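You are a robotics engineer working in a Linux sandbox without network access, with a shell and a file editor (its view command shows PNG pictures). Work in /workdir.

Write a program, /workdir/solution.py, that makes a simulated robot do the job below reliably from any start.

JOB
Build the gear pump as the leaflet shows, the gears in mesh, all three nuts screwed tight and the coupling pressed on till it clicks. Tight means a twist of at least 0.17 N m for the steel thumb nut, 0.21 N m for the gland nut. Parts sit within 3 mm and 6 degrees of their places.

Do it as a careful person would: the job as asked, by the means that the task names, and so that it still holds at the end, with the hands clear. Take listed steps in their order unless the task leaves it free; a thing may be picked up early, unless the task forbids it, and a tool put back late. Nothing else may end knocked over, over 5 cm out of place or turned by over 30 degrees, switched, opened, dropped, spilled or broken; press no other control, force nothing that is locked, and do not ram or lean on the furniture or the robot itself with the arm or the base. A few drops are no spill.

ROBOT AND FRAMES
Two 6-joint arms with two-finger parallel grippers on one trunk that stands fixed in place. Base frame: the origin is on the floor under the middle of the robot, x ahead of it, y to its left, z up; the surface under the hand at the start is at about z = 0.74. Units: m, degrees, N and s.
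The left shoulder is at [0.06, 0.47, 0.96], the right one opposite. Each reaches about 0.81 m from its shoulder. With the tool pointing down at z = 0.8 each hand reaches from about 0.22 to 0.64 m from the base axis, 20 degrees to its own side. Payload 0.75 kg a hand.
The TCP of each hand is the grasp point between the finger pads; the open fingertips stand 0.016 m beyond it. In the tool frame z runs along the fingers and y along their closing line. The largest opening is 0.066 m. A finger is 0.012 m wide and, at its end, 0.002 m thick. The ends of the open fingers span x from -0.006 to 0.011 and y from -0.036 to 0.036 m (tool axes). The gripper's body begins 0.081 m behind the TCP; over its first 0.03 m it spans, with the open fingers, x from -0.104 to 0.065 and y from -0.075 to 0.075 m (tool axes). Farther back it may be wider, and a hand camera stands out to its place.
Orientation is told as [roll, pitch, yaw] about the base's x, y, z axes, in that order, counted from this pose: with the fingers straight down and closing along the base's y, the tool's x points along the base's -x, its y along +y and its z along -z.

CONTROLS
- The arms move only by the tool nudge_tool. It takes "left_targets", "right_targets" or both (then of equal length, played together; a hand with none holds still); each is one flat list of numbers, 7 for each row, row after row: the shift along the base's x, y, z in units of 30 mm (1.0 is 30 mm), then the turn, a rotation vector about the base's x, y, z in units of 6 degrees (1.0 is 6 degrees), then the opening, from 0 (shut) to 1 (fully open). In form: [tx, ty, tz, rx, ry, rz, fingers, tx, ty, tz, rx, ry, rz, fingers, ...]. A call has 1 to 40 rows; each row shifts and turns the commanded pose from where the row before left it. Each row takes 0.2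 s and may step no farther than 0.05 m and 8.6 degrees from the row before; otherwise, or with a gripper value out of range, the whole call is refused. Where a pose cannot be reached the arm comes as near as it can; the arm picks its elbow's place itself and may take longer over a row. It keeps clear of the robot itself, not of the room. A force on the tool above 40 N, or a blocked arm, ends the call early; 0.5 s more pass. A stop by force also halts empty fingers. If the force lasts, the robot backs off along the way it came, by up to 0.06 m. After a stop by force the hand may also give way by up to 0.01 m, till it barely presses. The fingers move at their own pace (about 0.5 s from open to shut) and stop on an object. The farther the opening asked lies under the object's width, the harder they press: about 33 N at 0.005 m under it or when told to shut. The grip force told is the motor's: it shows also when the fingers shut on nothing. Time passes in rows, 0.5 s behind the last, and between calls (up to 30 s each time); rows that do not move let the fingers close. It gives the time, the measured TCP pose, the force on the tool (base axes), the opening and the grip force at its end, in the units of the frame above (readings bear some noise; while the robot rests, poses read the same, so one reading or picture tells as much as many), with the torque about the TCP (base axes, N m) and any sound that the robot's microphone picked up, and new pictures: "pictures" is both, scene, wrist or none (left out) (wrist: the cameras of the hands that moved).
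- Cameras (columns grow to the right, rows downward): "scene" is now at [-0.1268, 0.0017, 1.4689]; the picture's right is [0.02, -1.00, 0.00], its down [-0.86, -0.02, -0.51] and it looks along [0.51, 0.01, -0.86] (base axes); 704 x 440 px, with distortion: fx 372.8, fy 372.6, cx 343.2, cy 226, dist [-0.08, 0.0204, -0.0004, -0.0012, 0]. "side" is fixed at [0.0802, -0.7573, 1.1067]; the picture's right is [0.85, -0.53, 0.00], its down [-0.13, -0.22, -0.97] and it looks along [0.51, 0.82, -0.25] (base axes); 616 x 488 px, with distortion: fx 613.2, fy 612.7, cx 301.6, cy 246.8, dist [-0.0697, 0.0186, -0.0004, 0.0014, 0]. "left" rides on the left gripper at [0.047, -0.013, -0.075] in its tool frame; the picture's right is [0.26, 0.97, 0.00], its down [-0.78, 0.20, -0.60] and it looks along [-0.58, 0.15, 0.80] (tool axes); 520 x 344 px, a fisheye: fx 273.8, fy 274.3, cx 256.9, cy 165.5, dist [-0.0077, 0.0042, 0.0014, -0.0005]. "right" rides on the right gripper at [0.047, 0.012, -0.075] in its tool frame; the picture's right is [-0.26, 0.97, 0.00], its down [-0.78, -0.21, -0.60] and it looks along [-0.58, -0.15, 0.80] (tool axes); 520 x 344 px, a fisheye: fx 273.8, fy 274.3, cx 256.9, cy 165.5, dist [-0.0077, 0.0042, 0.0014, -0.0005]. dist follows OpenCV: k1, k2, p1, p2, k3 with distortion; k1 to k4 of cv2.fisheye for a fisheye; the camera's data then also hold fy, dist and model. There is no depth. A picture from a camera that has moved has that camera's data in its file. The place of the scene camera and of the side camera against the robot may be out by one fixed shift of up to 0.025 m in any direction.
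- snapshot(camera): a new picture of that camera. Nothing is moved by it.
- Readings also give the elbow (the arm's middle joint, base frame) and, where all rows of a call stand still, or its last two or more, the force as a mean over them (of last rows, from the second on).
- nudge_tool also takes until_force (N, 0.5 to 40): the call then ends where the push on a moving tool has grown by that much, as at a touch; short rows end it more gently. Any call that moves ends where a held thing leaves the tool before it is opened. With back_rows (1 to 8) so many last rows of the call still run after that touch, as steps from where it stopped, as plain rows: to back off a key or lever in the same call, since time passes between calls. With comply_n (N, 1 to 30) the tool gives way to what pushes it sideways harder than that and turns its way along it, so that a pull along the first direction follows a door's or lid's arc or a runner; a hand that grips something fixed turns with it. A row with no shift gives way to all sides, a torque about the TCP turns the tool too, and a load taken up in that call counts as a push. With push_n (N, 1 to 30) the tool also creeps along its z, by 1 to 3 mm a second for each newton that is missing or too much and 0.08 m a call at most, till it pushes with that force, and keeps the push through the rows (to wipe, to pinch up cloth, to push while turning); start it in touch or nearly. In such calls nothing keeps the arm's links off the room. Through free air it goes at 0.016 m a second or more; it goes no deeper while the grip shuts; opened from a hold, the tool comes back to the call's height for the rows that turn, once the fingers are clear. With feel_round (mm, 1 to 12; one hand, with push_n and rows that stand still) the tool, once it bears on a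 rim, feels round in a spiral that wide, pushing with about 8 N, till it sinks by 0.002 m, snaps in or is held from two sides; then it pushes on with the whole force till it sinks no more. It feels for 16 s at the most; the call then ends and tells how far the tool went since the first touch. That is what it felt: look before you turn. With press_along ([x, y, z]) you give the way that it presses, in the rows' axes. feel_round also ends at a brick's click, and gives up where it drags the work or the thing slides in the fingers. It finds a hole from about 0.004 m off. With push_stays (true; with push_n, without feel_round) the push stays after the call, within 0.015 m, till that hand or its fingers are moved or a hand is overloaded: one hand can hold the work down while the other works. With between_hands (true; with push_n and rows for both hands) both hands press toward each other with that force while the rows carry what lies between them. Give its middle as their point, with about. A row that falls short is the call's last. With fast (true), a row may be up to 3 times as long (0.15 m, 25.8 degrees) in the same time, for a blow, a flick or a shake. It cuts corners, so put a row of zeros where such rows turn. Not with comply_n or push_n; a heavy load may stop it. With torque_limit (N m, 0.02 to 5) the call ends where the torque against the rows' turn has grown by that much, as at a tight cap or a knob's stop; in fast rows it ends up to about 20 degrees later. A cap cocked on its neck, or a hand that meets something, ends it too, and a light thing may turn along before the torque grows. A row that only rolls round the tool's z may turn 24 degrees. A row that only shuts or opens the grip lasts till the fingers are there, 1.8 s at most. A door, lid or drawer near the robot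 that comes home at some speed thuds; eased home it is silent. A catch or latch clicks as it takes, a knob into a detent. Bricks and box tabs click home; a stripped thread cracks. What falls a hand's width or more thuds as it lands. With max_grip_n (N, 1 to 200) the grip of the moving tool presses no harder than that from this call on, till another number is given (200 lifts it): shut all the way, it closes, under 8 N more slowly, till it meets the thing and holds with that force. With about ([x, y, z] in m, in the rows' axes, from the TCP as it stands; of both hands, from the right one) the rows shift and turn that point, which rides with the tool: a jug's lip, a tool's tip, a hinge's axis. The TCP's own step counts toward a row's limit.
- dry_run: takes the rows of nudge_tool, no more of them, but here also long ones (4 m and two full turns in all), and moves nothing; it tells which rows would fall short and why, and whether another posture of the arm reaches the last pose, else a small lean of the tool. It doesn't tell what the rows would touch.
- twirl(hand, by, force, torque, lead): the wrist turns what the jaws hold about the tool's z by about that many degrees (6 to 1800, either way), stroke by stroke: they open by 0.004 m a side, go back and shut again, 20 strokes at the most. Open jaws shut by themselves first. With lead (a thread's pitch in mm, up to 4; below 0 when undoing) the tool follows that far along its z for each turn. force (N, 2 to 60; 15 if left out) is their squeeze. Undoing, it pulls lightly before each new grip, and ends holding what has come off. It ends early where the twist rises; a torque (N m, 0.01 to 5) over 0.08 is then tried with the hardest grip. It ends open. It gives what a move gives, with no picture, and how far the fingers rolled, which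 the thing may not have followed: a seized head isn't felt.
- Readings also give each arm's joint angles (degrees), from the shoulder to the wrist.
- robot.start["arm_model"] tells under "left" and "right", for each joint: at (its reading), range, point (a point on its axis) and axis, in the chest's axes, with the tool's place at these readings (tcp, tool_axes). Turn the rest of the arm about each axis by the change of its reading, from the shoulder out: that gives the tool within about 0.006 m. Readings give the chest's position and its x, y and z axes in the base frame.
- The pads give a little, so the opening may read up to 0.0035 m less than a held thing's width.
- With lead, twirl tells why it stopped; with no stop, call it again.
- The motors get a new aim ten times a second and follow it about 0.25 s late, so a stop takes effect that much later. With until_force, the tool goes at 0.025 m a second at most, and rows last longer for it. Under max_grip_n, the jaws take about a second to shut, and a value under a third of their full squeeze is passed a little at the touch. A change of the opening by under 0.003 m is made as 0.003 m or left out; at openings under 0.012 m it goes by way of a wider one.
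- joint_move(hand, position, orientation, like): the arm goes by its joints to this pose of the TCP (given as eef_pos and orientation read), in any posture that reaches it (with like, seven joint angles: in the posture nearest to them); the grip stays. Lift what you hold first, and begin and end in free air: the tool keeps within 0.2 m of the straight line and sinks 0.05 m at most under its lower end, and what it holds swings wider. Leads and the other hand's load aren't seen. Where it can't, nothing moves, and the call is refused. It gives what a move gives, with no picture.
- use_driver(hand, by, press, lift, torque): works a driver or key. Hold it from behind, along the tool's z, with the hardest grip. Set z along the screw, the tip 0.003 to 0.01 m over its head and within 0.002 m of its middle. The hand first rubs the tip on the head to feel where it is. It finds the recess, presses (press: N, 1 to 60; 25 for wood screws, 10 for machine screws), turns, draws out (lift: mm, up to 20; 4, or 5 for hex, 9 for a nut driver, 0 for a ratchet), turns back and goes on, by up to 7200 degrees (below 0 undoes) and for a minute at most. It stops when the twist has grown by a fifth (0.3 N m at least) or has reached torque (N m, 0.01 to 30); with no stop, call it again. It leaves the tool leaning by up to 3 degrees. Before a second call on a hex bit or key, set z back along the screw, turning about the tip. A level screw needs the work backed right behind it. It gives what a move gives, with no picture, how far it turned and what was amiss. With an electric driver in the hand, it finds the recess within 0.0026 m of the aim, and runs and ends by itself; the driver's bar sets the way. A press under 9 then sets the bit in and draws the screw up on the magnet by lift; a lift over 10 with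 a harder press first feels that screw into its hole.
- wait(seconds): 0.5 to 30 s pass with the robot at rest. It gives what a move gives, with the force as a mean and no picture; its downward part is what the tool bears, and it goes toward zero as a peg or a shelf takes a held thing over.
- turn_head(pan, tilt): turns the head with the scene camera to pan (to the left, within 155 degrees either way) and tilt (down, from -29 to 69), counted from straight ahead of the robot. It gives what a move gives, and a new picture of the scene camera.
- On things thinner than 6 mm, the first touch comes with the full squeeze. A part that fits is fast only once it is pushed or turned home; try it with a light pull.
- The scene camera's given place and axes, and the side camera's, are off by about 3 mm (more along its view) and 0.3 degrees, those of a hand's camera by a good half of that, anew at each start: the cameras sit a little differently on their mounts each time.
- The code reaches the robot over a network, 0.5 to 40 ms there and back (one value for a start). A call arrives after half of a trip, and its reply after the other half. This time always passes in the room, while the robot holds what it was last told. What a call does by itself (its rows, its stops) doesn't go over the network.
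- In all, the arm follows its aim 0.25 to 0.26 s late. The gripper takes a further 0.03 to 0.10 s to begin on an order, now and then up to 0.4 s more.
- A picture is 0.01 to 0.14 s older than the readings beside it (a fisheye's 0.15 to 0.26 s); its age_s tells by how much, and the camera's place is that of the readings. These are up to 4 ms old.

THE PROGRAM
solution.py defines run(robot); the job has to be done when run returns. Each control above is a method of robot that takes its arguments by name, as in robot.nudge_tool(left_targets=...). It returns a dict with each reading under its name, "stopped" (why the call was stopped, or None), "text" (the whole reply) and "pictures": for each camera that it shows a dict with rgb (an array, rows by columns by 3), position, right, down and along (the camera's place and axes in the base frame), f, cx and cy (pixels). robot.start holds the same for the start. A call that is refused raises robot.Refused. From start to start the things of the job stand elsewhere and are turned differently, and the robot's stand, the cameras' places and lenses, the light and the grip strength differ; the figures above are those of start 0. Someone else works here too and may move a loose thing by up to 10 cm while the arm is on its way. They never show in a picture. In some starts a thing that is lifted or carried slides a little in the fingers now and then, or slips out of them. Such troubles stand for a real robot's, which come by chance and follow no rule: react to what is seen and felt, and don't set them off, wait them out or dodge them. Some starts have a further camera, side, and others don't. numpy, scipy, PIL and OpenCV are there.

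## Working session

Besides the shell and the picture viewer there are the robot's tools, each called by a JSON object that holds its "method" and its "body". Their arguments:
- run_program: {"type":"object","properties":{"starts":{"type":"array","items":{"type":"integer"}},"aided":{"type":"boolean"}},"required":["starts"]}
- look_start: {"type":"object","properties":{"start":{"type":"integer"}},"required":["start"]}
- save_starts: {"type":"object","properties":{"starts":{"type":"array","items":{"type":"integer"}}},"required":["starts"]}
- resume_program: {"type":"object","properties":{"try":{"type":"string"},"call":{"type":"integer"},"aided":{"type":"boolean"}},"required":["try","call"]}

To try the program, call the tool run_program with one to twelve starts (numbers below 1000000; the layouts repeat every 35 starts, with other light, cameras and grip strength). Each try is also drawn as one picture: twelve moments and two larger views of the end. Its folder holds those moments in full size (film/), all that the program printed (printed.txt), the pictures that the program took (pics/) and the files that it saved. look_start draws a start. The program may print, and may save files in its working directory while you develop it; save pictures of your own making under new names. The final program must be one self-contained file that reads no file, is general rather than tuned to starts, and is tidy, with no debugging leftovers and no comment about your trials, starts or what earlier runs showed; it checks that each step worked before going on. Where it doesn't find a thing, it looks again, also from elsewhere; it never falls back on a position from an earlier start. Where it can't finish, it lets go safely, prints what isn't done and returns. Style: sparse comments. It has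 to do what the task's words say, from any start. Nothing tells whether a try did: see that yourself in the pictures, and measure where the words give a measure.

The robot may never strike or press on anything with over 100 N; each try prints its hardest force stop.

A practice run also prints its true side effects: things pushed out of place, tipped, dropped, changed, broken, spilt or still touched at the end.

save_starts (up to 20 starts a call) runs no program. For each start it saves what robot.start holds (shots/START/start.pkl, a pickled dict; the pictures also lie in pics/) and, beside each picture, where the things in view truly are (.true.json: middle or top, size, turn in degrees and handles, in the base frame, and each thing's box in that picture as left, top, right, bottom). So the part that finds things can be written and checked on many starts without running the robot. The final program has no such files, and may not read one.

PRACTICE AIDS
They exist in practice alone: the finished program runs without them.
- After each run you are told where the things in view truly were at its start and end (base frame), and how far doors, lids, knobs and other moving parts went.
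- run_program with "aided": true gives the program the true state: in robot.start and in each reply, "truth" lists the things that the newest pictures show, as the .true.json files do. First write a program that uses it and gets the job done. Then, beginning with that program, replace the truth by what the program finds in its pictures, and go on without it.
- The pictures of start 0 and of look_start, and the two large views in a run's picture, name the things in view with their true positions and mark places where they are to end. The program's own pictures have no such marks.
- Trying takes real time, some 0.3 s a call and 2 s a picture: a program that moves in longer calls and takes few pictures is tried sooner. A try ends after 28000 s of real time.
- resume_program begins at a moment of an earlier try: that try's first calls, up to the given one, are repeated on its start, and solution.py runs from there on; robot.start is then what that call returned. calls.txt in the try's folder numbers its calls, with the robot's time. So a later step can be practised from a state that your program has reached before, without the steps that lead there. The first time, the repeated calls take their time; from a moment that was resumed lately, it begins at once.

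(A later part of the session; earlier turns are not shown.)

```bash
cd /workdir; cat src/f_plan.py src/g_work.py
```

```text
# ---------------------------------------------------------------- where a hand may go

def pinch(point, heading, lean, ahead=0.5 * MM):
    """Tool pose whose lowest finger corners are level with point and a little short of it."""
    T = leaning(np.zeros(3), heading, lean)
    return shifted(T, point - apply(T, TIP) - ahead * np.array([np.cos(heading), np.sin(heading), 0]))


def viewpoint(arm, target, heading, lean, distance):
    """Tool pose whose camera sees target just ahead of the fingertips."""
    T, eye = leaning(np.zeros(3), heading, lean), arm.lens[:3, 3]
    return shifted(T, target - apply(T, eye + unit(np.array([0.016, 0, 0.016]) - eye) * distance))


class Hand:
    """The hand's hulls at one opening, for telling how near it comes to things."""

    def __init__(self, width):
        hulls = finger_hulls(width) + HAND_HULLS
        self.margins = np.array([0, 0, 2, 2, 2, 2]) * MM
        self.planes = [np.unique(ConvexHull(hull).equations.round(6), axis=0) for hull in hulls]
        self.corners = np.vstack(hulls[2:])

    def clearance(self, pose, cloud, table):
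        local = apply(inv(pose), cloud[np.linalg.norm(cloud - apply(pose, [0, 0, -0.06]), axis=1) < 0.16])
        gaps = [(local @ planes[:, :3].T + planes[:, 3]).max(1).min(initial=1.0) for planes in self.planes]
        return min((gaps - self.margins).min(), apply(pose, self.corners)[:, 2].min() - table - 4 * MM)


def strain(arm, pose):
    """How awkward a pose is for an arm: 0 is easy, infinite is not to be taken."""
    stretch = arm.chain.stretch(pose)
    if stretch > 0.61:
        return np.inf
    q = arm.chain.posture(pose)
    if q is None:
        return np.inf
    elbow, twist, bend, roll = q[2] / DEG, abs(q[3]) / DEG, q[4] / DEG, abs(q[5]) / DEG
    if elbow < 33 or elbow > 150 or twist > 125 or bend < 17 or bend > 115 or roll > 160:
        return np.inf
    return max(0, 62 - elbow) ** 2 / 300 + max(0, 35 - bend) ** 2 / 150 + (twist / 90) ** 2


def best_heading(arm, place, lean, hand, cloud, table, headings=None):
    """The cost and heading of the best of the poses place(heading, lean)."""
    toward = place(0, lean)[:3, 3] - arm.chain.shoulder
    if headings is None:
        headings = np.arctan2(toward[1], toward[0]) + np.arange(-72, 73, 9) * DEG
    best = np.inf, None
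    for heading in headings:
        pose = place(heading, lean)
        cost = strain(arm, pose)
        if cost < best[0]:
            gap = hand.clearance(pose, cloud, table) / MM
            cost += np.inf if gap < 1.5 else max(0, 7 - gap) ** 2 / 5
        if cost < best[0]:
            best = cost, heading
    return best


# ---------------------------------------------------------------- handling

class Thing:
    """Something on the table; width is what the jaws span, grip the fingertips' height over its foot."""

    def __init__(self, name, shape, pose=None, width=0.0, grip=0.0):
        self.name, self.shape, self.pose, self.width, self.grip = name, shape, pose, width * MM, grip * MM

    def grasp(self, pose, heading, lean):
        return pinch(apply(pose, [0, 0, self.grip]), heading, lean)


class Bench:
    """Both arms and what is known of the things."""

    def __init__(self, robot):
        self.robot = robot
        self.left, self.right = Arm(robot, "left"), Arm(robot, "right")
        self.jig, self.things = None, []

    @property
    def table(self):
        return self.jig.pose[2, 3]

    def on_jig(self, x, y, z, yaw=0.0):
        return self.jig.pose @ upright(np.array([x, y, z]) * MM, yaw)

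    def cloud(self, but=None):
        return np.vstack([apply(t.pose, t.shape.cloud) for t in self.things if t is not but and t.pose is not None])

    def screens(self, view, *but):
        eye = view.pose[:3, 3]
        return [(t.shape, t.pose) for t in self.things
                if t not in but and t.pose is not None and np.linalg.norm(t.pose[:3, 3] - eye) < 0.25]

    def travel(self, arm, goal, level=0.0):
        """Rises, crosses over everything and comes to rest at or above goal."""
        level = max(level, self.table + 0.15)

        def raised(pose):
            pose = shifted(pose, UP * max(0, level - pose[2, 3]))
            while arm.chain.stretch(pose) > 0.594:
                pose = shifted(pose, unit(arm.chain.shoulder - pose[:3, 3]) * [1, 1, 0] * 0.002)
            return pose

        if arm.pose[2, 3] < level - 0.01:
            arm.line(raised(arm.pose), 0.025)
        if arm.lost:
            arm.jump(arm.chain.posture(shifted(raised(arm.pose), UP * 0.004)))
        start, end = arm.q, arm.chain.posture(raised(goal))
        way = [arm.chain.true(start + (end - start) * t) for t in np.linspace(0, 1, 6)]
        n = int(sum(max(np.linalg.norm(d[:3]) / 0.028, np.linalg.norm(d[3:]) / (6 * DEG))
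                    for d in (unstep(inv(a) @ b) for a, b in zip(way, way[1:])))) + 2
        t = np.arange(1, n + 1) / n
        return arm.follow([raised(arm.chain.true(start + (end - start) * s)) for s in (t + 3 * t ** 2 - 2 * t ** 3) / 2])

    def park(self, arm):
        side = np.sign(arm.chain.shoulder[1])
        self.travel(arm, leaning([0.3, side * 0.42, 1.0], 0, 0))

    def see_jig(self, arm, view=None):
        """Corrects the arm's errors by a picture of the jig and of what sits on it."""
        view = view or arm.look()
        doubt = arm.chain.doubt(arm.q, self.jig.pose)[1]
        far = np.trace(doubt[:3, :3]) > (4 * MM) ** 2
        things, screens = [(JIG, HERE)], self.screens(view, self.jig)
        found = fit(view, self.jig.pose, 4 * doubt + spread(0.5, 0.5, 0.5, 0.2, 0.2, 0.2), things, screens,
                    *((55, 8, 6) if far else (8, 2, 4)))
        found = fit(view, found.pose, spread(5, 5, 5, 2, 2, 2), things, screens, reach=3)
        debug('jig', view, self.jig.pose, found, things, screens)
        if found.support > 0.55:
            arm.chain.learn(arm.q, self.jig.pose, found)
            arm.pose = arm.chain.true(arm.q)
            view.pose = arm.pose @ arm.lens
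        return found.support > 0.55

    def calibrate(self, arm):
        side = np.sign(arm.chain.shoulder[1])
        for heading, lean, distance in ((40, 8, 0.22), (10, 14, 0.2), (72, 20, 0.19), (42, -8, 0.2), (40, 30, 0.17)):
            goal = viewpoint(arm, self.on_jig(0, 0, 30)[:3, 3], -side * heading * DEG, lean * DEG, distance)
            self.travel(arm, goal, self.table + 0.14)
            self.see_jig(arm)

    def plan(self, arm, thing, seat, leans=(25, 30, 35, 40, 44), slack=7 * MM):
        """The lean and the two headings for taking a thing to seat."""
        cloud, best = self.cloud(thing), (np.inf, None)
        wide, narrow = Hand(thing.width + 10 * MM), Hand(thing.width + slack)
        for lean in np.array(leans) * DEG:
            put = best_heading(arm, lambda h, a: thing.grasp(seat, h, a), lean, narrow, cloud, self.table)
            if put[0] < best[0]:
                take = best_heading(arm, lambda h, a: thing.grasp(thing.pose, h, a), lean, wide, cloud, self.table)
                best = min(best, (put[0] + 0.5 * take[0], (lean, take[1], put[1])), key=lambda b: b[0])
        return best[1]

    def spot(self, arm, thing, doubt, search):
        """Finds a standing thing anew in the hand's picture."""
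        view = arm.look()
        things, screens = [(thing.shape, HERE)], self.screens(view, thing)
        found = fit(view, thing.pose, doubt, things, screens, search)
        debug(thing.name, view, thing.pose, found, things, screens)
        if found.support > 0.45:
            thing.pose = found.pose
        return found.support > 0.45

    def descend(self, arm, goal, point=np.zeros(3), gain=0.6, pace=0.002, **options):
        """Goes on down to goal's height, mending part of the sideways miss of a point on the tool."""
        miss = apply(goal, point) - apply(arm.pose, point)
        return arm.slide(miss * [gain, gain, 1], pace, **options)

    def take(self, arm, thing, heading, lean):
        def over(height):
            return shifted(thing.grasp(thing.pose, heading, lean), UP * height)

        arm.opening = min(thing.width + 16 * MM, arm.OPEN)
        self.travel(arm, over(0))
        arm.line(shifted(over(0.045), -over(0)[:3, 2] * [0.02, 0.02, 0]), 0.02)
        self.spot(arm, thing, spread(4, 4, 0.7, 0.2, 0.2, 3), 22)
        arm.line(over(0.03))
        arm.line(over(0.016), 0.005)
        self.spot(arm, thing, spread(1, 1, 0.7, 0.2, 0.2, 1), 6)
        self.descend(arm, over(0), pace=0.004)
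        self.spot(arm, thing, spread(0.6, 0.6, 0.7, 0.2, 0.2, 1), 0)
        arm.grip(0)
        held = inv(arm.pose) @ thing.pose
        report(arm, over(0), 'shut')
        return held
```

```bash
cd /workdir; cat tools/devhead.py lib1.py lib2.py
```

```text
# ======== dev hooks
import pickle, os, sys
np.set_printoptions(precision=2, suppress=True, linewidth=200)
def show(v6): return np.asarray(v6) / np.repeat([MM, DEG], 3)
LOG = []
class Logged:
    def __init__(s, robot):
        s.r = robot; s.start = robot.start; s.Refused = robot.Refused; s.n = 0; s.last = robot.start; s.truth = {}
    def __getattr__(s, name):
        f = getattr(s.r, name)
        def call(**k):
            r = f(**k); s.n += 1; s.last = r
            LOG.append((name, k, {a: b for a, b in r.items() if a != 'pictures'}))
            extra = [l for l in r['text'].split('\n') if not l.startswith(('left_', 'right_', 'chest', 'head pan', 'time:', 'left joints', 'right joints', 'truth', 'stops so far'))]
            if r.get('stopped') or (extra and name not in ('snapshot', 'turn_head')): print('   #', s.n, name, r.get('stopped'), '|', ' / '.join(extra)[:400])
            return r
        return call
def bright(v): return (255*(v.rgb/max(120,np.percentile(v.rgb,98))).clip(0,1)**.7).astype(np.uint8)
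def draw(v,items,scale=2,crop=None,mask=True,text=''):
    im=bright(v)
    if mask: im[v.free==0]=(im[v.free==0]*[.8,.8,1]).astype(np.uint8)
    x0,y0,x1,y1=crop or (0,0,im.shape[1],im.shape[0])
    im=cv2.resize(im[y0:y1,x0:x1],None,fx=scale,fy=scale,interpolation=cv2.INTER_CUBIC)
    for it in items:
        pose,things=it[:2];screens=it[2] if len(it)>2 else ()
        T=inv(v.pose)@pose;o=Outline(v,T,things,[(s,inv(pose)@p) for s,p in screens])
        if not len(o):continue
        off,q=o.match(v,1.5)
        for u,a,b in zip(o.uv,off,q):
            c=(0,255,0) if abs(a)<.8 and b>.4 else (255,0,0)
            p=((u-[x0,y0])+.5)*scale-.5
            cv2.circle(im,(int(p[0]*16),int(p[1]*16)),int(8*max(1,scale*.5)),c,-1,cv2.LINE_AA,4)
    cv2.putText(im,text,(3,14),0,.5,(255,255,0),1,cv2.LINE_AA)
    return im
NPIC=[0];QUIET=[0]
def dump(v,items,text='',scale=2):
    NPIC[0]+=1;os.makedirs('dbg',exist_ok=True)
    cv2.imwrite('dbg/%03d.jpg'%NPIC[0],draw(v,items,scale,text='%d %s'%(NPIC[0],text))[...,::-1],[1,88]);return NPIC[0]
def debug(name,view,guess,found,things,screens=()):
    A=getattr(view,'arm',None)
    pickle.dump(dict(n=NPIC[0]+1,name=name,sum=int(view.rgb.sum(dtype=float)),pose=view.pose,guess=guess,found=found.pose,support=found.support,
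       **(dict(lens=A.lens,width=A.width,tool=A.pose,q=A.q,side=A.side,call=A.robot.n,truth=A.reply.get('truth')) if A else {})),open('views.pkl','ab'))
    if QUIET[0]:return
    print('   fit',name,show(unstep(inv(guess)@found.pose)),round(found.support,2),int(found.count),'pic',dump(view,[(found.pose,things,screens)],name))
def report(A,G,tag,pt=np.zeros(3)):
    e=(apply(A.pose,pt)-apply(G,pt))/MM;print(f'  {tag:8s} #{A.robot.n} t{A.reply["time"]:.0f}',e,rotvec(A.pose[:3,:3]@G[:3,:3].T)/DEG,'F',A.force.round(0),'w',round(A.width/MM,1),A.squeeze);return e
def tru(robot,name,near):
    T=[t for t in robot.last.get('truth',[]) if name in t['name']]
    if not T:return 'unseen'
    t=min(T,key=lambda t:np.linalg.norm(np.array(t['centre'])-near))
    return 'TRUE %s tilt %s foot %.0f'%(((np.array(t['centre'])-near)/MM)[:2].round(0),t['tilt'],(t['foot_top_z'][0]-near[2])/MM)
def truth(robot,name,near=None):
    T=[t for t in robot.last.get('truth',[]) if name in t['name']]
    if near is not None and T:T=[min(T,key=lambda t:np.linalg.norm(np.array(t['centre'])-near))]
    for t in T:print('   TRUE',t['name'],((np.array(t['centre'])-[.575,.03,.74])/MM).round(0),'yaw',t['yaw'],'tilt',t['tilt'],'z',((np.array(t['foot_top_z'])-.74)/MM).round(0))
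KINDS={'carbon bush':(BUSH,15.3,6),'dowel pin':(PIN,7.8,25),'gear case':(CASE,26,5),'drive gear':(DRIVE,8,32),'idler gear':(IDLER,8,31),'pump cover':(COVER,22,12),
 'shaft seal':(SEAL,14.5,5.5),'steel thumb nut':(NUT,22,9),'gland nut':(GLAND,29.8,9),'shaft coupling':(COUPLING,24.4,10)}
def aided_bench(robot):
    B=Bench(robot);B.jig=Thing('jig',JIG,JP);B.things=[B.jig,Thing('rack',RACK,upright([.585,.2845,.74]))]
    for t in robot.start['truth']:
        if t['name'] in KINDS:
            s,w,g=KINDS[t['name']];B.things.append(Thing(t['name'],s,upright([*t['centre'][:2],t['foot_top_z'][0]],(t['yaw']+90-(18 if t['name'] in('drive gear','idler gear') else 0))*DEG),w,g))
    B.get=lambda n:[t for t in B.things if n in t.name]
    return B
def save_state(B,name):
    r=B.robot;get=B.__dict__.pop('get',None);B.robot=B.left.robot=B.right.robot=None
    st=dict(n=r.n,bench={k:v for k,v in B.__dict__.items() if k not in('left','right','jig','things')},
      arms={a.side:({k:v for k,v in a.__dict__.items() if k not in('chain','reply')},a.chain.__dict__) for a in(B.left,B.right)},
      things=[{k:v for k,v in t.__dict__.items() if k!='shape'} for t in B.things])
    pickle.dump(st,open('state_%s.pkl'%name,'wb'));print('STATE',name,'call',r.n)
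    B.robot=B.left.robot=B.right.robot=r;B.get=get
def load_state(robot,blob):
    import base64,zlib
    st=min((pickle.loads(zlib.decompress(base64.b64decode(b))) for b in blob),key=lambda s:sum(np.abs(d['q']/DEG-np.delete(robot.start[h+'_joint angles'],2)).sum() for h,(d,c) in s['arms'].items()))
    B=Bench.__new__(Bench);B.__dict__.update(st['bench']);B.robot=robot;robot.n=st['n']
    for side,(d,c) in st['arms'].items():
        a=Arm.__new__(Arm);a.__dict__.update(d);a.chain=Chain.__new__(Chain);a.chain.__dict__.update(c);a.robot=robot;a.note(robot.start);setattr(B,side,a)
    B.things=[]
    for d in st['things']:
        t=Thing.__new__(Thing);t.__dict__.update(d);t.shape={'jig':JIG,'rack':RACK,**{k:v[0] for k,v in KINDS.items()}}[t.name];B.things.append(t)
    B.jig=B.things[0];B.get=lambda n:[t for t in B.things if n in t.name]
    return B
_look=Arm.look
def look(s):
    v=_look(s);v.arm=s;return v
Arm.look=look
JP=upright([.575,.03,.74])
def inhand(B,arm,th,held,v,cov=spread(.5,.3,.5,.7,5,.01)):
    P=frame([0,0,th.grip+4*MM]);g=arm.pose@held@P;things=[(th.shape,inv(P))];sc=B.screens(v,th);f=fit(v,g,cov,things,sc,search=4);debug('held '+th.name,v,g,f,things,sc);return inv(arm.pose)@f.pose@inv(P)
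def centred(held):
    z=unit(held[:3,2]*[1,0,1]);y=np.array([0,1.,0])
    return frame(held[:3,3]*[1,0,1],np.c_[np.cross(y,z),y,z])
_drive=Arm.drive
def drive(s,aims,still=0,**o):
    r=_drive(s,aims,still,**o);m,h=s.band(s.q)
    pickle.dump(dict(n=s.robot.n,side=s.side,t=s.reply['time'],aim=s.aim,q=s.q,m=m,h=h,F=s.force,M=s.reply[s.side+'_moment'],pose=s.pose,rows=len(aims),w=s.width,stop=r,by=sys._getframe(1).f_code.co_name),open('drive.pkl','ab'))
    return r
Arm.drive=drive
import builtins
def print(*a,**k):
    with open('log.txt','a') as f:builtins.print(*a,file=f,**k)
def lift(B,A,th,held):
    A.line(shifted(A.pose,[0,0,.02]),.005);A.line(shifted(A.pose,[0,0,.03]),.015);th.pose=None
    return centred(inhand(B,A,th,held,A.look()))
def peg(B,A,th,held,S,depth,tilt,back,hover=8,tries=5,need=2.5):
    def at(x,y,z,t):return S@frame(np.array([x,y,z])*MM,rot([0,t*DEG,0]))@inv(held)
    def where():
        T=inv(S)@A.pose@held;return np.r_[T[:3,3]/MM,rotvec(T[:3,:3])[1]/DEG,A.force[2]].round(1)
    B.travel(A,at(-back,0,45,tilt));A.line(at(-back,0,25,tilt));B.see_jig(A)
    for k in range(tries):
        A.line(at(-back,0,hover+8,tilt),.005);A.line(at(-back,0,hover,tilt),.004);v=A.look();B.see_jig(A,v);held=centred(inhand(B,A,th,held,v));print('  hover',A.robot.n,where(),tru(A.robot,th.name,S[:3,3]))
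        B.descend(A,at(-back,0,2.5,tilt),held[:3,3]);print('  near',where())
        B.descend(A,at(-back,0,-3,tilt),held[:3,3]);w=where();print('  land',w)
        for j in range(2):
            if w[2]>-need and w[0]<.8 and back:
                d=(1.8-w[0])*MM;A.slide(S[:3,0]*d-UP*.3*d,.0006);w=where();print('  sweep',w)
        if w[2]<-need*.7:
            T=inv(S)@A.pose@held;A.follow([at(0,0,w[2]-1+(-depth-w[2]+1)*u,tilt*(1-u)) for u in np.linspace(0,1,7)[1:]],free=False);w=where()
            A.look();print('  in',w,tru(A.robot,th.name,S[:3,3]))
            if w[2]<-need:return held
        A.line(shifted(A.pose,[0,0,.012]),.004)
    raise Trouble('not in')
def release(B,A,th,S,gap=7):
    A.grip(th.width+gap*MM);A.line(shifted(A.pose,[0,0,.02]),.005);A.line(shifted(A.pose,[0,0,.025]),.015);dump(A.look(),[]);print('  released',tru(A.robot,th.name,S[:3,3]))
class Mouth:
    """Where a point on the tool is to go in; offsets are outward from the shoulder, across and up."""
    def __init__(self, arm, goal, point, way=None):
        self.arm, self.goal, self.point = arm, goal, point
        out = unit((apply(goal, point) - arm.chain.shoulder) * [1, 1, 0]) if way is None else rot(UP * way)[:, 0]
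        self.axes = np.array([out, np.cross(UP, out), UP]) * MM
    def at(self, *offset):
        return shifted(self.goal, np.array(offset) @ self.axes)
    def miss(self):
        return self.axes @ (apply(self.arm.pose, self.point) - apply(self.goal, self.point)) / MM ** 2
    def say(self,tag):
        print(f'   {tag:6s} #{self.arm.robot.n}',self.miss().round(1),(rotvec(self.arm.pose[:3,:3]@self.goal[:3,:3].T)/DEG).round(1),self.arm.force.round(0)[2])
def peck(B,m,side=0,short=1.5,need=2,over=3.5,sweep=2.0):
    A=m.arm
    A.line(m.at(-short-2,side,14),.006);A.line(m.at(-short-1,side,7),.004);m.say('hover')
    for _ in range(2):
        B.descend(A,m.at(-short,side,min(2.5,m.miss()[2]-1)),m.point,.8);m.say('near')
        if m.miss()[2]<2 or abs(m.miss()[1]-side)<.6:break
    for _ in range(3):
        B.descend(A,m.at(-short,side,-over),m.point);m.say('land')
        if m.miss()[2]<.7:break
    for _ in range(2):
        w=m.miss()
        if w[2]>-need and w[0]<sweep-1:
            A.slide(np.array([sweep-w[0],.5*(side-w[1]),-.3*(sweep-w[0])])@m.axes,.0006);m.say('sweep')
    return m.miss()[2]<-need
def take_case(B,R,th):
    lean=45*DEG;P=np.array([0,-45.5,2.5])*MM
    def G(pose,z=0):return shifted(pinch(apply(pose,P),yaw_of(pose),lean,0),[0,0,z*MM])
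    R.opening=.058
    B.travel(R,viewpoint(R,th.pose[:3,3],30*DEG,15*DEG,.19));B.spot(R,th,spread(4,4,.7,.2,.2,3),20)
    B.travel(R,G(th.pose));R.line(G(th.pose,45));B.spot(R,th,spread(1,1,.7,.2,.2,1),6)
    R.line(G(th.pose,20),.005);B.spot(R,th,spread(1,1,.7,.2,.2,1),6)
    B.descend(R,G(th.pose),pace=.004);report(R,G(th.pose),'down');B.spot(R,th,spread(1,1,.7,.2,.2,1),0)
    R.grip(0);report(R,G(th.pose),'shut');B.spot(R,th,spread(2,2,.7,.2,.2,2),8);held=inv(R.pose)@th.pose
    R.carry(4.5,apply(held,[0,0,.008]))
    R.line(shifted(R.pose,[0,0,.02]),.005);R.line(shifted(R.pose,[0,0,.04]),.01)
    th.pose=R.pose@held;B.spot(R,th,spread(1,1,1,2,2,1),8);return inv(R.pose)@th.pose
def plan2(B,arm,th,seat,leans,period=None,opening=None,slack=7*MM,takes=None,puts=None):
    """lean, take heading, put heading; period: the thing's yaw matters modulo period"""
    cloud=B.cloud(th);wide,narrow=Hand(opening or th.width+10*MM),Hand(th.width+slack);best=(np.inf,None)
    for lean in np.array(leans)*DEG:
        G=lambda pose:(lambda h,a:th.grasp(pose,h,a))
        if period is None:
            put=best_heading(arm,G(seat),lean,narrow,cloud,B.table,puts)
            if put[0]<best[0]:
                take=best_heading(arm,G(th.pose),lean,wide,cloud,B.table,takes);best=min(best,(put[0]+.5*take[0],(lean,take[1],put[1])),key=lambda b:b[0])
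            continue
        toward=seat[:3,3]-arm.chain.shoulder
        for h in (puts if puts is not None else np.arctan2(toward[1],toward[0])+np.arange(-63,64,9)*DEG):
            put=best_heading(arm,G(seat),lean,narrow,cloud,B.table,[h])
            if put[0]<best[0]:
                hs=h+wrap(yaw_of(th.pose)-yaw_of(seat),period)+(np.arange(-3,4)*period if period<1 else np.zeros(1))
                take=best_heading(arm,G(th.pose),lean,wide,cloud,B.table,hs);best=min(best,(put[0]+.5*take[0],(lean,take[1],h)),key=lambda b:b[0])
    return best
def grasp(self,pose,heading,lean):return pinch(apply(pose,[*getattr(self,'handle',(0,0)),self.grip]),heading,lean)
Thing.grasp=grasp
def take_plate(B,A,th,heading,lean,opening,weight):
    rel=heading-yaw_of(th.pose)
    def G(z=0):return shifted(th.grasp(th.pose,yaw_of(th.pose)+rel,lean),[0,0,z*MM])
    A.opening=opening
    B.travel(A,G());A.line(shifted(G(70),-G()[:3,2]*[.03,.03,0]),.02);B.spot(A,th,spread(4,4,.7,.2,.2,3),20)
    A.line(G(40));A.line(G(22),.005);B.spot(A,th,spread(1,1,.7,.2,.2,1),6)
    B.descend(A,G(),pace=.004);report(A,G(),'down');B.spot(A,th,spread(1,1,.7,.2,.2,1),0)
    A.grip(0);report(A,G(),'shut');B.spot(A,th,spread(2,2,.7,.2,.2,2),8);held=inv(A.pose)@th.pose
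    A.carry(weight,apply(held,[0,0,.008]))
    A.line(shifted(A.pose,[0,0,.02]),.005);A.line(shifted(A.pose,[0,0,.03]),.01)
    th.pose=A.pose@held;B.spot(A,th,spread(1,1,1,2,2,1),8);h2=inv(A.pose)@th.pose;print('  slid',show(unstep(inv(held)@h2)));th.pose=None;return h2
def put_down(B,A,th,held,spot,opening):
    G=lambda z:shifted(spot,[0,0,z*MM])@inv(held)
    B.travel(A,G(0));A.line(G(25));A.line(G(10),.005);B.descend(A,G(-1.5),pace=.003);report(A,G(0),'put')
    T=A.pose@held;th.pose=upright([*T[:2,3],B.table],yaw_of(T))
    A.grip(opening);A.carry(0);A.line(shifted(A.pose,[0,0,.03]),.006);A.line(shifted(A.pose,[0,0,.03]))
def rake(B,m,side=0,short=4,reach=3.5,press=3,need=2.5):
    A=m.arm
    A.line(m.at(-short-.7,side,4),.003);m.say('near')
    side-=.5*(m.miss()[1]-side)
    A.follow([m.at(-short+.1*k,side,4-(4+press)*k/4) for k in range(1,5)],free=False);m.say('land');x=-short+.4
    while m.miss()[2]>-1 and m.miss()[0]<reach and x<reach+4:
        A.slide(np.array([1.5,.5*(side-m.miss()[1]),-.4])@m.axes,.0004);x+=1.5;m.say('rake')
    w=m.miss()
    if -need-1<w[2]<=-1:
        A.follow([m.at(w[0],w[1],w[2]-k) for k in(3,4,5)],free=False);m.say('press')
    return m.miss()[2]<-need

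def centred(held,grip=0):
    P=frame([0,0,grip]);T=held@P;z=T[:3,2];R=rot(np.cross(z,unit(z*[1,0,1])))@T[:3,:3]
    return frame(T[:3,3]*[1,0,1],R)@inv(P)
def inhand2(B,A,th,held,v,spin=0.01):
    P=frame([0,0,th.grip+4*MM]);g=A.pose@held@P;things=[(th.shape,inv(P))];sc=B.screens(v,th)
    R=np.kron(np.eye(2),g[:3,:3].T@upright([0,0,0],np.arctan2(A.pose[1,1],A.pose[0,1])-np.pi/2)[:3,:3])
    f=fit(v,g,R@spread(.5,.3,.5,.7,5,spin)@R.T,things,sc,search=4);debug('held '+th.name,v,g,f,things,sc)
    return centred(inv(A.pose)@f.pose@inv(P),th.grip+4*MM)
def tipped(S,foot,way,tilt):
    """S tilted about its local point foot, the top toward way"""
    p=apply(S,foot);return frame(p,rot(rot(UP*way)[:,1]*tilt*DEG))@frame(-p)@S
```

```bash
cd /workdir; cat exp12.py; echo ------; cat exp19.py; echo ------; cat exp20.py; echo -----; cat mk.sh; cat tools/mock.py; cat tools/pl1.py; cat tools/dev.py; cat runs/033_start0/log.txt | head -120
```

```text
def run(robot):
    robot=Logged(robot);B=aided_bench(robot);L,R=B.left,B.right
    B.park(R);B.calibrate(L);QUIET[0]=0
    for th,seat,h2,lean,depth,tilt,back in[(B.get('bush')[0],(0,-12.5),-20,42,4.5,8,3.5),(B.get('bush')[1],(0,12.5),-18,42,4.5,8,3.5),(B.get('pin')[0],(14,-36),None,0,11,0,.7),(B.get('pin')[1],(14,36),None,0,11,0,.7)]:
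        if 'pin' in th.name:th.grip=18*MM
        for k in range(3):
            p=B.plan(L,th,B.on_jig(*seat,42-depth+1.5),*([(lean,)] if lean else []));print(th.name,np.array(p)/DEG)
            held=centred(B.take(L,th,p[1],p[0]))
            if L.width>.004:break
            L.grip(.03);t=min([t for t in robot.nudge_tool(left_targets=[0,0,0,0,0,0,.5],pictures='both')['truth'] if t['name']==th.name],key=lambda t:np.linalg.norm(np.array(t['centre'])-th.pose[:3,3]));th.pose=upright([*t['centre'][:2],.74])
        held=lift(B,L,th,held);S=B.on_jig(*seat,42,h2*DEG if h2 else p[2])
        peg(B,L,th,held,S,depth,tilt,back);release(B,L,th,S);th.pose=B.on_jig(*seat,28)
    B.park(L);B.calibrate(R)
    save_state(B,'pins')
------
def case_on(B,A,th):
    robot=B.robot;held=take_case(B,A,th)
    S=B.on_jig(0,0,STUD_TOP);N=np.array([0,-54*MM,0]);F=-N
    def at(z,tilt=0,yaw=0,x=0,y=0):return S@frame(N+np.array([x,y,z])*MM,rot([tilt*DEG,0,yaw*DEG]))@frame(-N)@inv(held)
    def where(tag):
        T=inv(S)@A.pose@held;n,f=(apply(T,N)-N)/MM,(apply(T,F)-F)/MM
        print(f'  {tag:6s} #{robot.n}',n.round(1),f.round(1),'roll %.1f'%(rotvec(T[:3,:3])[1]/DEG),A.force.round(0));return n,f
    def see():
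        nonlocal held
        th.pose=A.pose@held;v=A.look();B.see_jig(A,v);g=A.pose@held;things=[(CASE,HERE)]
        f=fit(v,g,spread(.5,.5,.5,1,1,.5),things,[],4);debug('case',v,g,f,things);held=inv(A.pose)@f.pose
    B.travel(A,at(45,4,0,-5,-5));A.line(at(28,4,0,-5,-5));see();A.line(at(16,4,0,-4,-4),.006);see();where('high')
    m=Mouth(A,at(0,4),apply(held,N))
    if not rake(B,m):raise Trouble('near hole')
    n,f=where('in');x,y=n[:2]
    A.follow([at(-6,t,0,x,y) for t in np.linspace(4,-1,7)[1:]],free=False);n,f=where('level')
    for a in(1,-1,2,-2,3,-3):
        if f[2]<-2.5:break
        y0=-(f[0]-n[0])/108/DEG;A.follow([at(-6,-1,u,x,y) for u in np.linspace(y0,a,6)[1:]],free=False);n,f=where('yaw%d'%a)
    if f[2]>-2.5:raise Trouble('far hole')
    for z in(-12,-20,-30,-40):
        A.line(at(z,0,-(f[0]-n[0])/108/DEG,*n[:2]),.002,free=False);n,f=where('z%d'%z)
    A.grip(.052);A.carry(0);A.line(shifted(A.pose,[0,0,.02]),.005);A.line(shifted(A.pose,[0,0,.03]),.015)
    th.pose=B.on_jig(0,0,42);B.spot(A,th,spread(1,1,3,1,1,1),8);print('seat',show(unstep(inv(B.on_jig(0,0,42))@th.pose)))
    th.pose=B.on_jig(0,0,42);B.park(A)
def run(robot):
    robot=Logged(robot);B=load_state(robot,BLOB);L,R=B.left,B.right;QUIET[0]=1
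    case_on(B,R,B.get('case')[0]);save_state(B,'case')
------
def gear_in(B,A,th,y,phase=None):
    robot=B.robot;S=B.on_jig(0,y,47,phase or 0);seat=B.on_jig(0,y,31,phase or 0);foot=np.array([0,0,.011]);th.width=8*MM
    c,p=plan2(B,A,th,seat,(34,38,42,45),None if phase is None else 36*DEG,slack=5*MM,puts=np.arange(-90,15,4)*DEG);print(th.name,c,np.array(p)/DEG,A.chain.posture(th.grasp(seat,p[2],p[0]))/DEG)
    held=centred(B.take(A,th,p[1],p[0]),th.grip);A.carry(.8,held[:3,3])
    A.line(shifted(A.pose,[0,0,.02]),.004);A.line(shifted(A.pose,[0,0,.03]),.015);th.pose=None
    held=inhand2(B,A,th,held,A.look(),3)
    if phase is None:
        T=leaning([0,0,0],p[2],p[0])@held;S=B.on_jig(0,y,47,yaw_of(T))
    else:
        T=leaning([0,0,0],p[2],p[0])@held;S=B.on_jig(0,y,47,yaw_of(T)+wrap(phase-yaw_of(T),36*DEG))
    way=-10*DEG;tilt=4;S0=S
    def mouth(t=tilt):return Mouth(A,tipped(S,foot,way,t)@inv(held),apply(held,foot),way)
    B.travel(A,mouth().at(-3,0,55),B.table+.17);A.line(mouth().at(-3,0,38));B.see_jig(A)
    for k,turn in enumerate((0,0,7,-7,14,-14) if phase is not None else (0,0,0,0)):
        S=S0@upright([0,0,0],turn*DEG)
        A.line(mouth().at(-3,0,20),.006);A.line(mouth().at(-3,0,12),.004);v=A.look();B.see_jig(A,v);held=inhand2(B,A,th,held,v,2)
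        m=mouth();rake(B,m,short=2,reach=2,need=1.5);w=m.miss();truth(robot,th.name)
        if w[2]<-.8:
            A.follow([mouth(t).at(w[0],w[1],w[2]-1-3*(1-t/tilt)) for t in np.linspace(tilt,0,6)[1:]],free=False);m=mouth(0);m.say('up')
            for z in(-9,-14,-19):
                w=m.miss();A.line(m.at(*w[:2],z),.0015,free=False);m.say('down')
                if m.miss()[2]>z+4.5:break
            if m.miss()[2]<-9:break
    else:raise Trouble('gear')
    T=A.pose@held;A.grip(th.width+6*MM);A.carry(0);A.line(shifted(A.pose,[0,0,.012]),.004);A.line(shifted(A.pose,np.array([0,0,.02])-A.pose[:3,2]*.02),.01)
    th.pose=B.on_jig(0,y,31,yaw_of(T));g=th.pose;B.spot(A,th,spread(.4,.4,2,.3,.3,4),0);truth(robot,th.name);th.pose=B.on_jig(0,y,31,yaw_of(th.pose))
def run(robot):
    robot=Logged(robot);B=load_state(robot,BLOB);L,R=B.left,B.right;QUIET[0]=0
    d,i=B.get('drive')[0],B.get('idler')[0]
    gear_in(B,L,d,12.5);print('phase',yaw_of(d.pose)/DEG);save_state(B,'drive')
    # a tooth of the drive gear at -90+e needs a gap of the idler at 90-e
    gear_in(B,L,i,-12.5,18*DEG-yaw_of(d.pose));B.park(L);save_state(B,'gears')
-----
#!/bin/sh
cat src/[a-y]_*.py tools/devhead.py "$@" > solution.py && python3 -m py_compile solution.py
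"""kinematic stand-in, only to catch crashes"""
import sys,os,pickle,json,runpy,numpy as np
os.makedirs('/tmp/mock',exist_ok=True);os.chdir('/tmp/mock')
g=runpy.run_path('/workdir/solution.py');n=sys.argv[1] if len(sys.argv)>1 else '0'
st=pickle.load(open(f'/workdir/shots/{n}/start.pkl','rb'));st['truth']=json.load(open(f'/workdir/shots/{n}/pics/000_scene.true.json'))['things']
from scipy.spatial.transform import Rotation as Ro
class Refused(Exception):pass
class Mock:
    start=st;Refused=Refused
    def __init__(s):
        s.c={h:g['Chain'](st,h) for h in('left','right')};s.q={h:s.c[h].angles(st,h) for h in s.c};s.w={h:.066 for h in s.c};s.t=0;s.a={h:s.q[h]+s.band(h)[0] for h in s.c}
    def band(s,h):
        A=g['Arm'];l=s.c[h].load(s.q[h]);return A.DROOP*l,A.PLAY+A.PLAY_BY_LOAD*np.abs(l)
    def go(s,h,a):
        s.a[h]=a
        for _ in range(2):m,w=s.band(h);s.q[h]=np.clip(s.q[h],a-m-w,a-m+w)
    def reply(s):
        r={k:v for k,v in st.items()};r.update(stopped=None,text='time: 0',time=s.t,truth=[])
        for h in s.c:
            T=s.c[h].read(s.q[h]);r[h+'_eef_pos']=T[:3,3].tolist();r[h+'_orientation']=Ro.from_matrix(T[:3,:3]@g['DOWN']).as_euler('xyz',degrees=True).tolist()
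            r[h+'_joint angles']=np.insert(np.degrees(s.q[h]),2,0).tolist();r[h+'_grip_width']=s.w[h]
        return r
    def nudge_tool(s,**k):
        for h in s.c:
            rows=np.reshape(k.get(h+'_targets',[]),(-1,7));assert len(rows)<=40
            for r in rows:
                assert np.linalg.norm(r[:3])*.03<=.05 and np.linalg.norm(r[3:6])*6<=8.6 and 0<=r[6]<=1
                T=s.c[h].read(s.a[h]);q=s.c[h].solve(g['frame'](T[:3,3]+r[:3]*.03,g['rot'](r[3:6]*np.radians(6))@T[:3,:3]),s.a[h])
                if q is None:print('MOCK unreachable')
                else:s.go(h,q)
                s.w[h]=max(r[6]*.066,.007);s.t+=.2
        s.t+=.5;return s.reply()
    def joint_move(s,hand,like,**k):s.go(hand,np.radians(np.delete(like,2)));s.t+=1;return s.reply()
    def __getattr__(s,n):return lambda **k:s.reply()
m=Mock()
if 'BLOB' in g:
    import zlib,base64
    b=pickle.loads(zlib.decompress(base64.b64decode(g['BLOB'][0])))
    for h,(d,c) in b['arms'].items():m.q[h]=d['q'].copy();m.a[h]=d['aim'].copy();m.c[h].__dict__.update(c)
    m.start=m.reply()
if os.path.exists('log.txt'):os.remove('log.txt')
g['run'](m)
from dev import *
class A:pass
def arms(n):
    st=pickle.load(open(f'/workdir/shots/{n}/start.pkl','rb'));o=[]
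    for s in('left','right'):a=A();a.chain=Chain(st,s);o.append(a)
    return o
def tr(n,name):return [upright([*t['centre'][:2],t['foot_top_z'][0]],(t['yaw']+90)*DEG) for t in json.load(open(f'/workdir/shots/{n}/pics/000_scene.true.json'))['things'] if name in t['name']]
J=upright([.575,.03,.74])
if __name__=='__main__':
  L,R=arms(0);P=np.array([0,-45.5,4.5])*MM
  for lean in(42,45,48,51):
    G=lambda T:pinch(apply(T,P),yaw_of(T),lean*DEG,1*MM)
    print(lean,[(R.chain.posture(G(shifted(J,[0,0,z])))/DEG).round(0) for z in(.042,.09)])
    Q=np.array([R.chain.posture(G(tr(n,'case')[0]))/DEG for n in range(35) if tr(n,'case')]);print('  bend',np.sort(Q[:,4])[:6].round(0),'twist',np.sort(np.abs(Q[:,3]))[-6:].round(0),len(Q))
import sys,pickle,glob,json,os
sys.path.insert(0,'/workdir/tools')
def load_src(pattern='[a-y]_*.py'):
    g={}
    code=''.join(open(f).read() for f in sorted(glob.glob('/workdir/src/'+pattern)))
    open('/tmp/_src.py','w').write(code)
    exec(compile(code,'/tmp/_src.py','exec'),g);return g
globals().update({k:v for k,v in load_src().items() if not k.startswith('__')})
from PIL import Image
np.set_printoptions(precision=2,suppress=True,linewidth=200)
def bright(v): return (255*(v.rgb/max(120,np.percentile(v.rgb,98))).clip(0,1)**.7).astype(np.uint8)
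def draw(v,items,scale=2,crop=None,mask=True,text=''):
    im=bright(v)
    if mask: im[v.free==0]=(im[v.free==0]*[.8,.8,1]).astype(np.uint8)
    x0,y0,x1,y1=crop or (0,0,im.shape[1],im.shape[0])
    im=cv2.resize(im[y0:y1,x0:x1],None,fx=scale,fy=scale,interpolation=cv2.INTER_CUBIC)
    for it in items:
        pose,things=it[:2];screens=it[2] if len(it)>2 else ()
        T=inv(v.pose)@pose;o=Outline(v,T,things,[(s,inv(pose)@p) for s,p in screens])
        if not len(o):continue
        off,q=o.match(v,1.5)
        for u,a,b in zip(o.uv,off,q):
            c=(0,255,0) if abs(a)<.8 and b>.4 else (255,0,0)
            p=((u-[x0,y0])+.5)*scale-.5
            cv2.circle(im,(int(p[0]*16),int(p[1]*16)),int(8*max(1,scale*.5)),c,-1,cv2.LINE_AA,4)
    cv2.putText(im,text,(3,14),0,.5,(255,255,0),1,cv2.LINE_AA)
    return im
def sheet(ims,cols,out='/workdir/pics/m.png'):
    h=max(i.shape[0] for i in ims);w=max(i.shape[1] for i in ims);rows=(len(ims)+cols-1)//cols
    M=np.zeros((rows*h,cols*w,3),np.uint8)
    for k,i in enumerate(ims):M[k//cols*h:k//cols*h+i.shape[0],k%cols*w:k%cols*w+i.shape[1]]=i
    Image.fromarray(M).save(out)
def show(v6): return np.asarray(v6)/np.repeat([MM,DEG],3)
def views(run):
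    ims={}
    for f in glob.glob(f'/workdir/runs/{run}/pics/*.png'):
        rgb=np.array(Image.open(f).convert('RGB'));ims[int(rgb.sum(dtype=float))]=f
    out=[];fh=open(f'/workdir/runs/{run}/views.pkl','rb')
    while True:
        try:m=pickle.load(fh)
        except EOFError:break
        f=ims.get(m['sum'])
        if f is None:continue
        def make(f=f,m=m):
            p=json.load(open(f[:-4]+'.json'));p['rgb']=np.array(Image.open(f).convert('RGB'));v=View(p);v.pose=m['pose']
            if 'lens' in m:
                for hull in finger_hulls(m['width']):v.cover(apply(inv(m['lens']),hull))
            return v
        m['view']=make;m['file']=f;out.append(m)
    return out
def stream(f):
    out=[];fh=open(f,'rb')
    while True:
        try:out.append(pickle.load(fh))
        except EOFError:return out
drive gear 1.5493592711642905 [ 42.    60.51 -18.  ] [ 44.82  52.24  62.97 -35.29  31.91  50.33]
   fit drive gear [ 0.26  1.32 -0.18  0.02  0.03 -0.3 ] 0.54 76 pic 1
   fit drive gear [-0.37 -0.22  0.51 -0.02 -0.09  0.24] 0.62 132 pic 2
   fit drive gear [ 0.17 -0.37  0.18 -0.    0.03 -0.22] 0.66 150 pic 3
  shut     #196 t284 [ 0.52  0.86 -0.82] [-0.03  0.23 -0.12] F [-8.  4.  3.] w 6.7 33.3
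   fit held drive gear [-0.13 -0.05  0.42 -1.08  0.17 -0.81] 0.59 101 pic 4
   fit jig [-0.29  0.02  0.4  -0.14  0.08  0.09] 0.69 25 pic 5
   fit jig [-0.81  0.15  0.14  0.04  0.05 -0.08] 0.56 41 pic 6
   fit held drive gear [-0.14 -0.24  0.06  0.8  -0.36  0.29] 0.57 97 pic 7
   near   #207 [-2.4 -0.6  4.5] [ 0.1 -0.  -0.4] 2.0
   land   #208 [-1.3 -0.4 -0.9] [-0.2 -0.1  0.2] 4.0
   rake   #209 [-1.1 -0.4 -1. ] [-0.3 -0.1  0.2] 4.0
   rake   #210 [-0.8 -0.3 -4.7] [-0.1 -0.   0.1] 2.0
   TRUE drive gear [ 0. 13. 82.] yaw -159.0 tilt 4 z [ 40. 125.]
   up     #211 [ 0.5  0.2 -7.1] [ 0.   0.1 -0.1] -6.0
   down   #212 [-0.2  0.3 -9.8] [0.1 0.4 0. ] 3.0
   down   #213 [ -0.    0.4 -12.8] [0.  0.2 0.1] 2.0
   down   #214 [ -0.    0.1 -16.2] [ 0.1  0.2 -0. ] 6.0
   fit drive gear [-0.08  0.01 -1.    0.01 -0.04 -0.02] 0.74 30 pic 8
   TRUE drive gear [-1. 13. 71.] yaw -159.0 tilt 0 z [ 30. 112.]
phase -86.51348061089355
STATE drive call 218
idler gear 4.306945861031462 [45.   66.49 -2.  ] [ 50.32  62.12  44.77 -43.85  49.89  69.28]
   fit idler gear [ 0.5   1.55  0.38 -0.01 -0.02  0.14] 0.63 77 pic 9
   fit idler gear [-0.23 -0.42  0.56 -0.02 -0.01 -0.01] 0.66 122 pic 10
   fit idler gear [ 0.12 -0.22  0.31 -0.03 -0.02  0.16] 0.68 135 pic 11
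  shut     #228 t329 [ 1.24 -0.08  0.77] [-0.03 -0.04 -0.15] F [-10.   5.   4.] w 7.0 33.4
   fit held idler gear [-0.1  -0.06  0.37 -0.46  0.91 -0.2 ] 0.66 124 pic 12
   fit jig [-0.87 -0.03  0.23  0.02  0.89  0.76] 0.62 25 pic 13
   fit jig [ 0.1  -0.11 -0.3  -0.05 -0.17 -0.24] 0.55 48 pic 14
   fit held idler gear [-0.08 -0.15  0.04 -0.24  0.8   0.03] 0.63 119 pic 15
   near   #239 [-1.8  1.6  3.5] [0.  0.2 0.1] 2.0
   land   #240 [ 0.6 -1.1  0.4] [-0.4 -0.1  0.2] 4.0
   rake   #241 [ 0.2 -1.1 -2.9] [-0.2 -0.   0.1] 3.0
   TRUE idler gear [  0. -13.  65.] yaw -148.0 tilt 3 z [42. 88.]
   up     #242 [ 0.8 -1.  -6. ] [0.  0.3 0. ] -5.0
   down   #243 [ -0.1   0.  -11.6] [ 0.5  0.5 -0.3] 3.0
   down   #244 [  0.5  -0.  -13.2] [-0.1 -0.  -0.2] -7.0
   down   #245 [  1.4  -0.7 -15.7] [-0.2  0.  -0.3] 6.0
   fit idler gear [ 0.03 -0.02 -0.67  0.    0.    0.01] 0.57 9 pic 16
   TRUE idler gear [  0. -12.  52.] yaw -149.0 tilt 0 z [30. 73.]
STATE gears call 251
```

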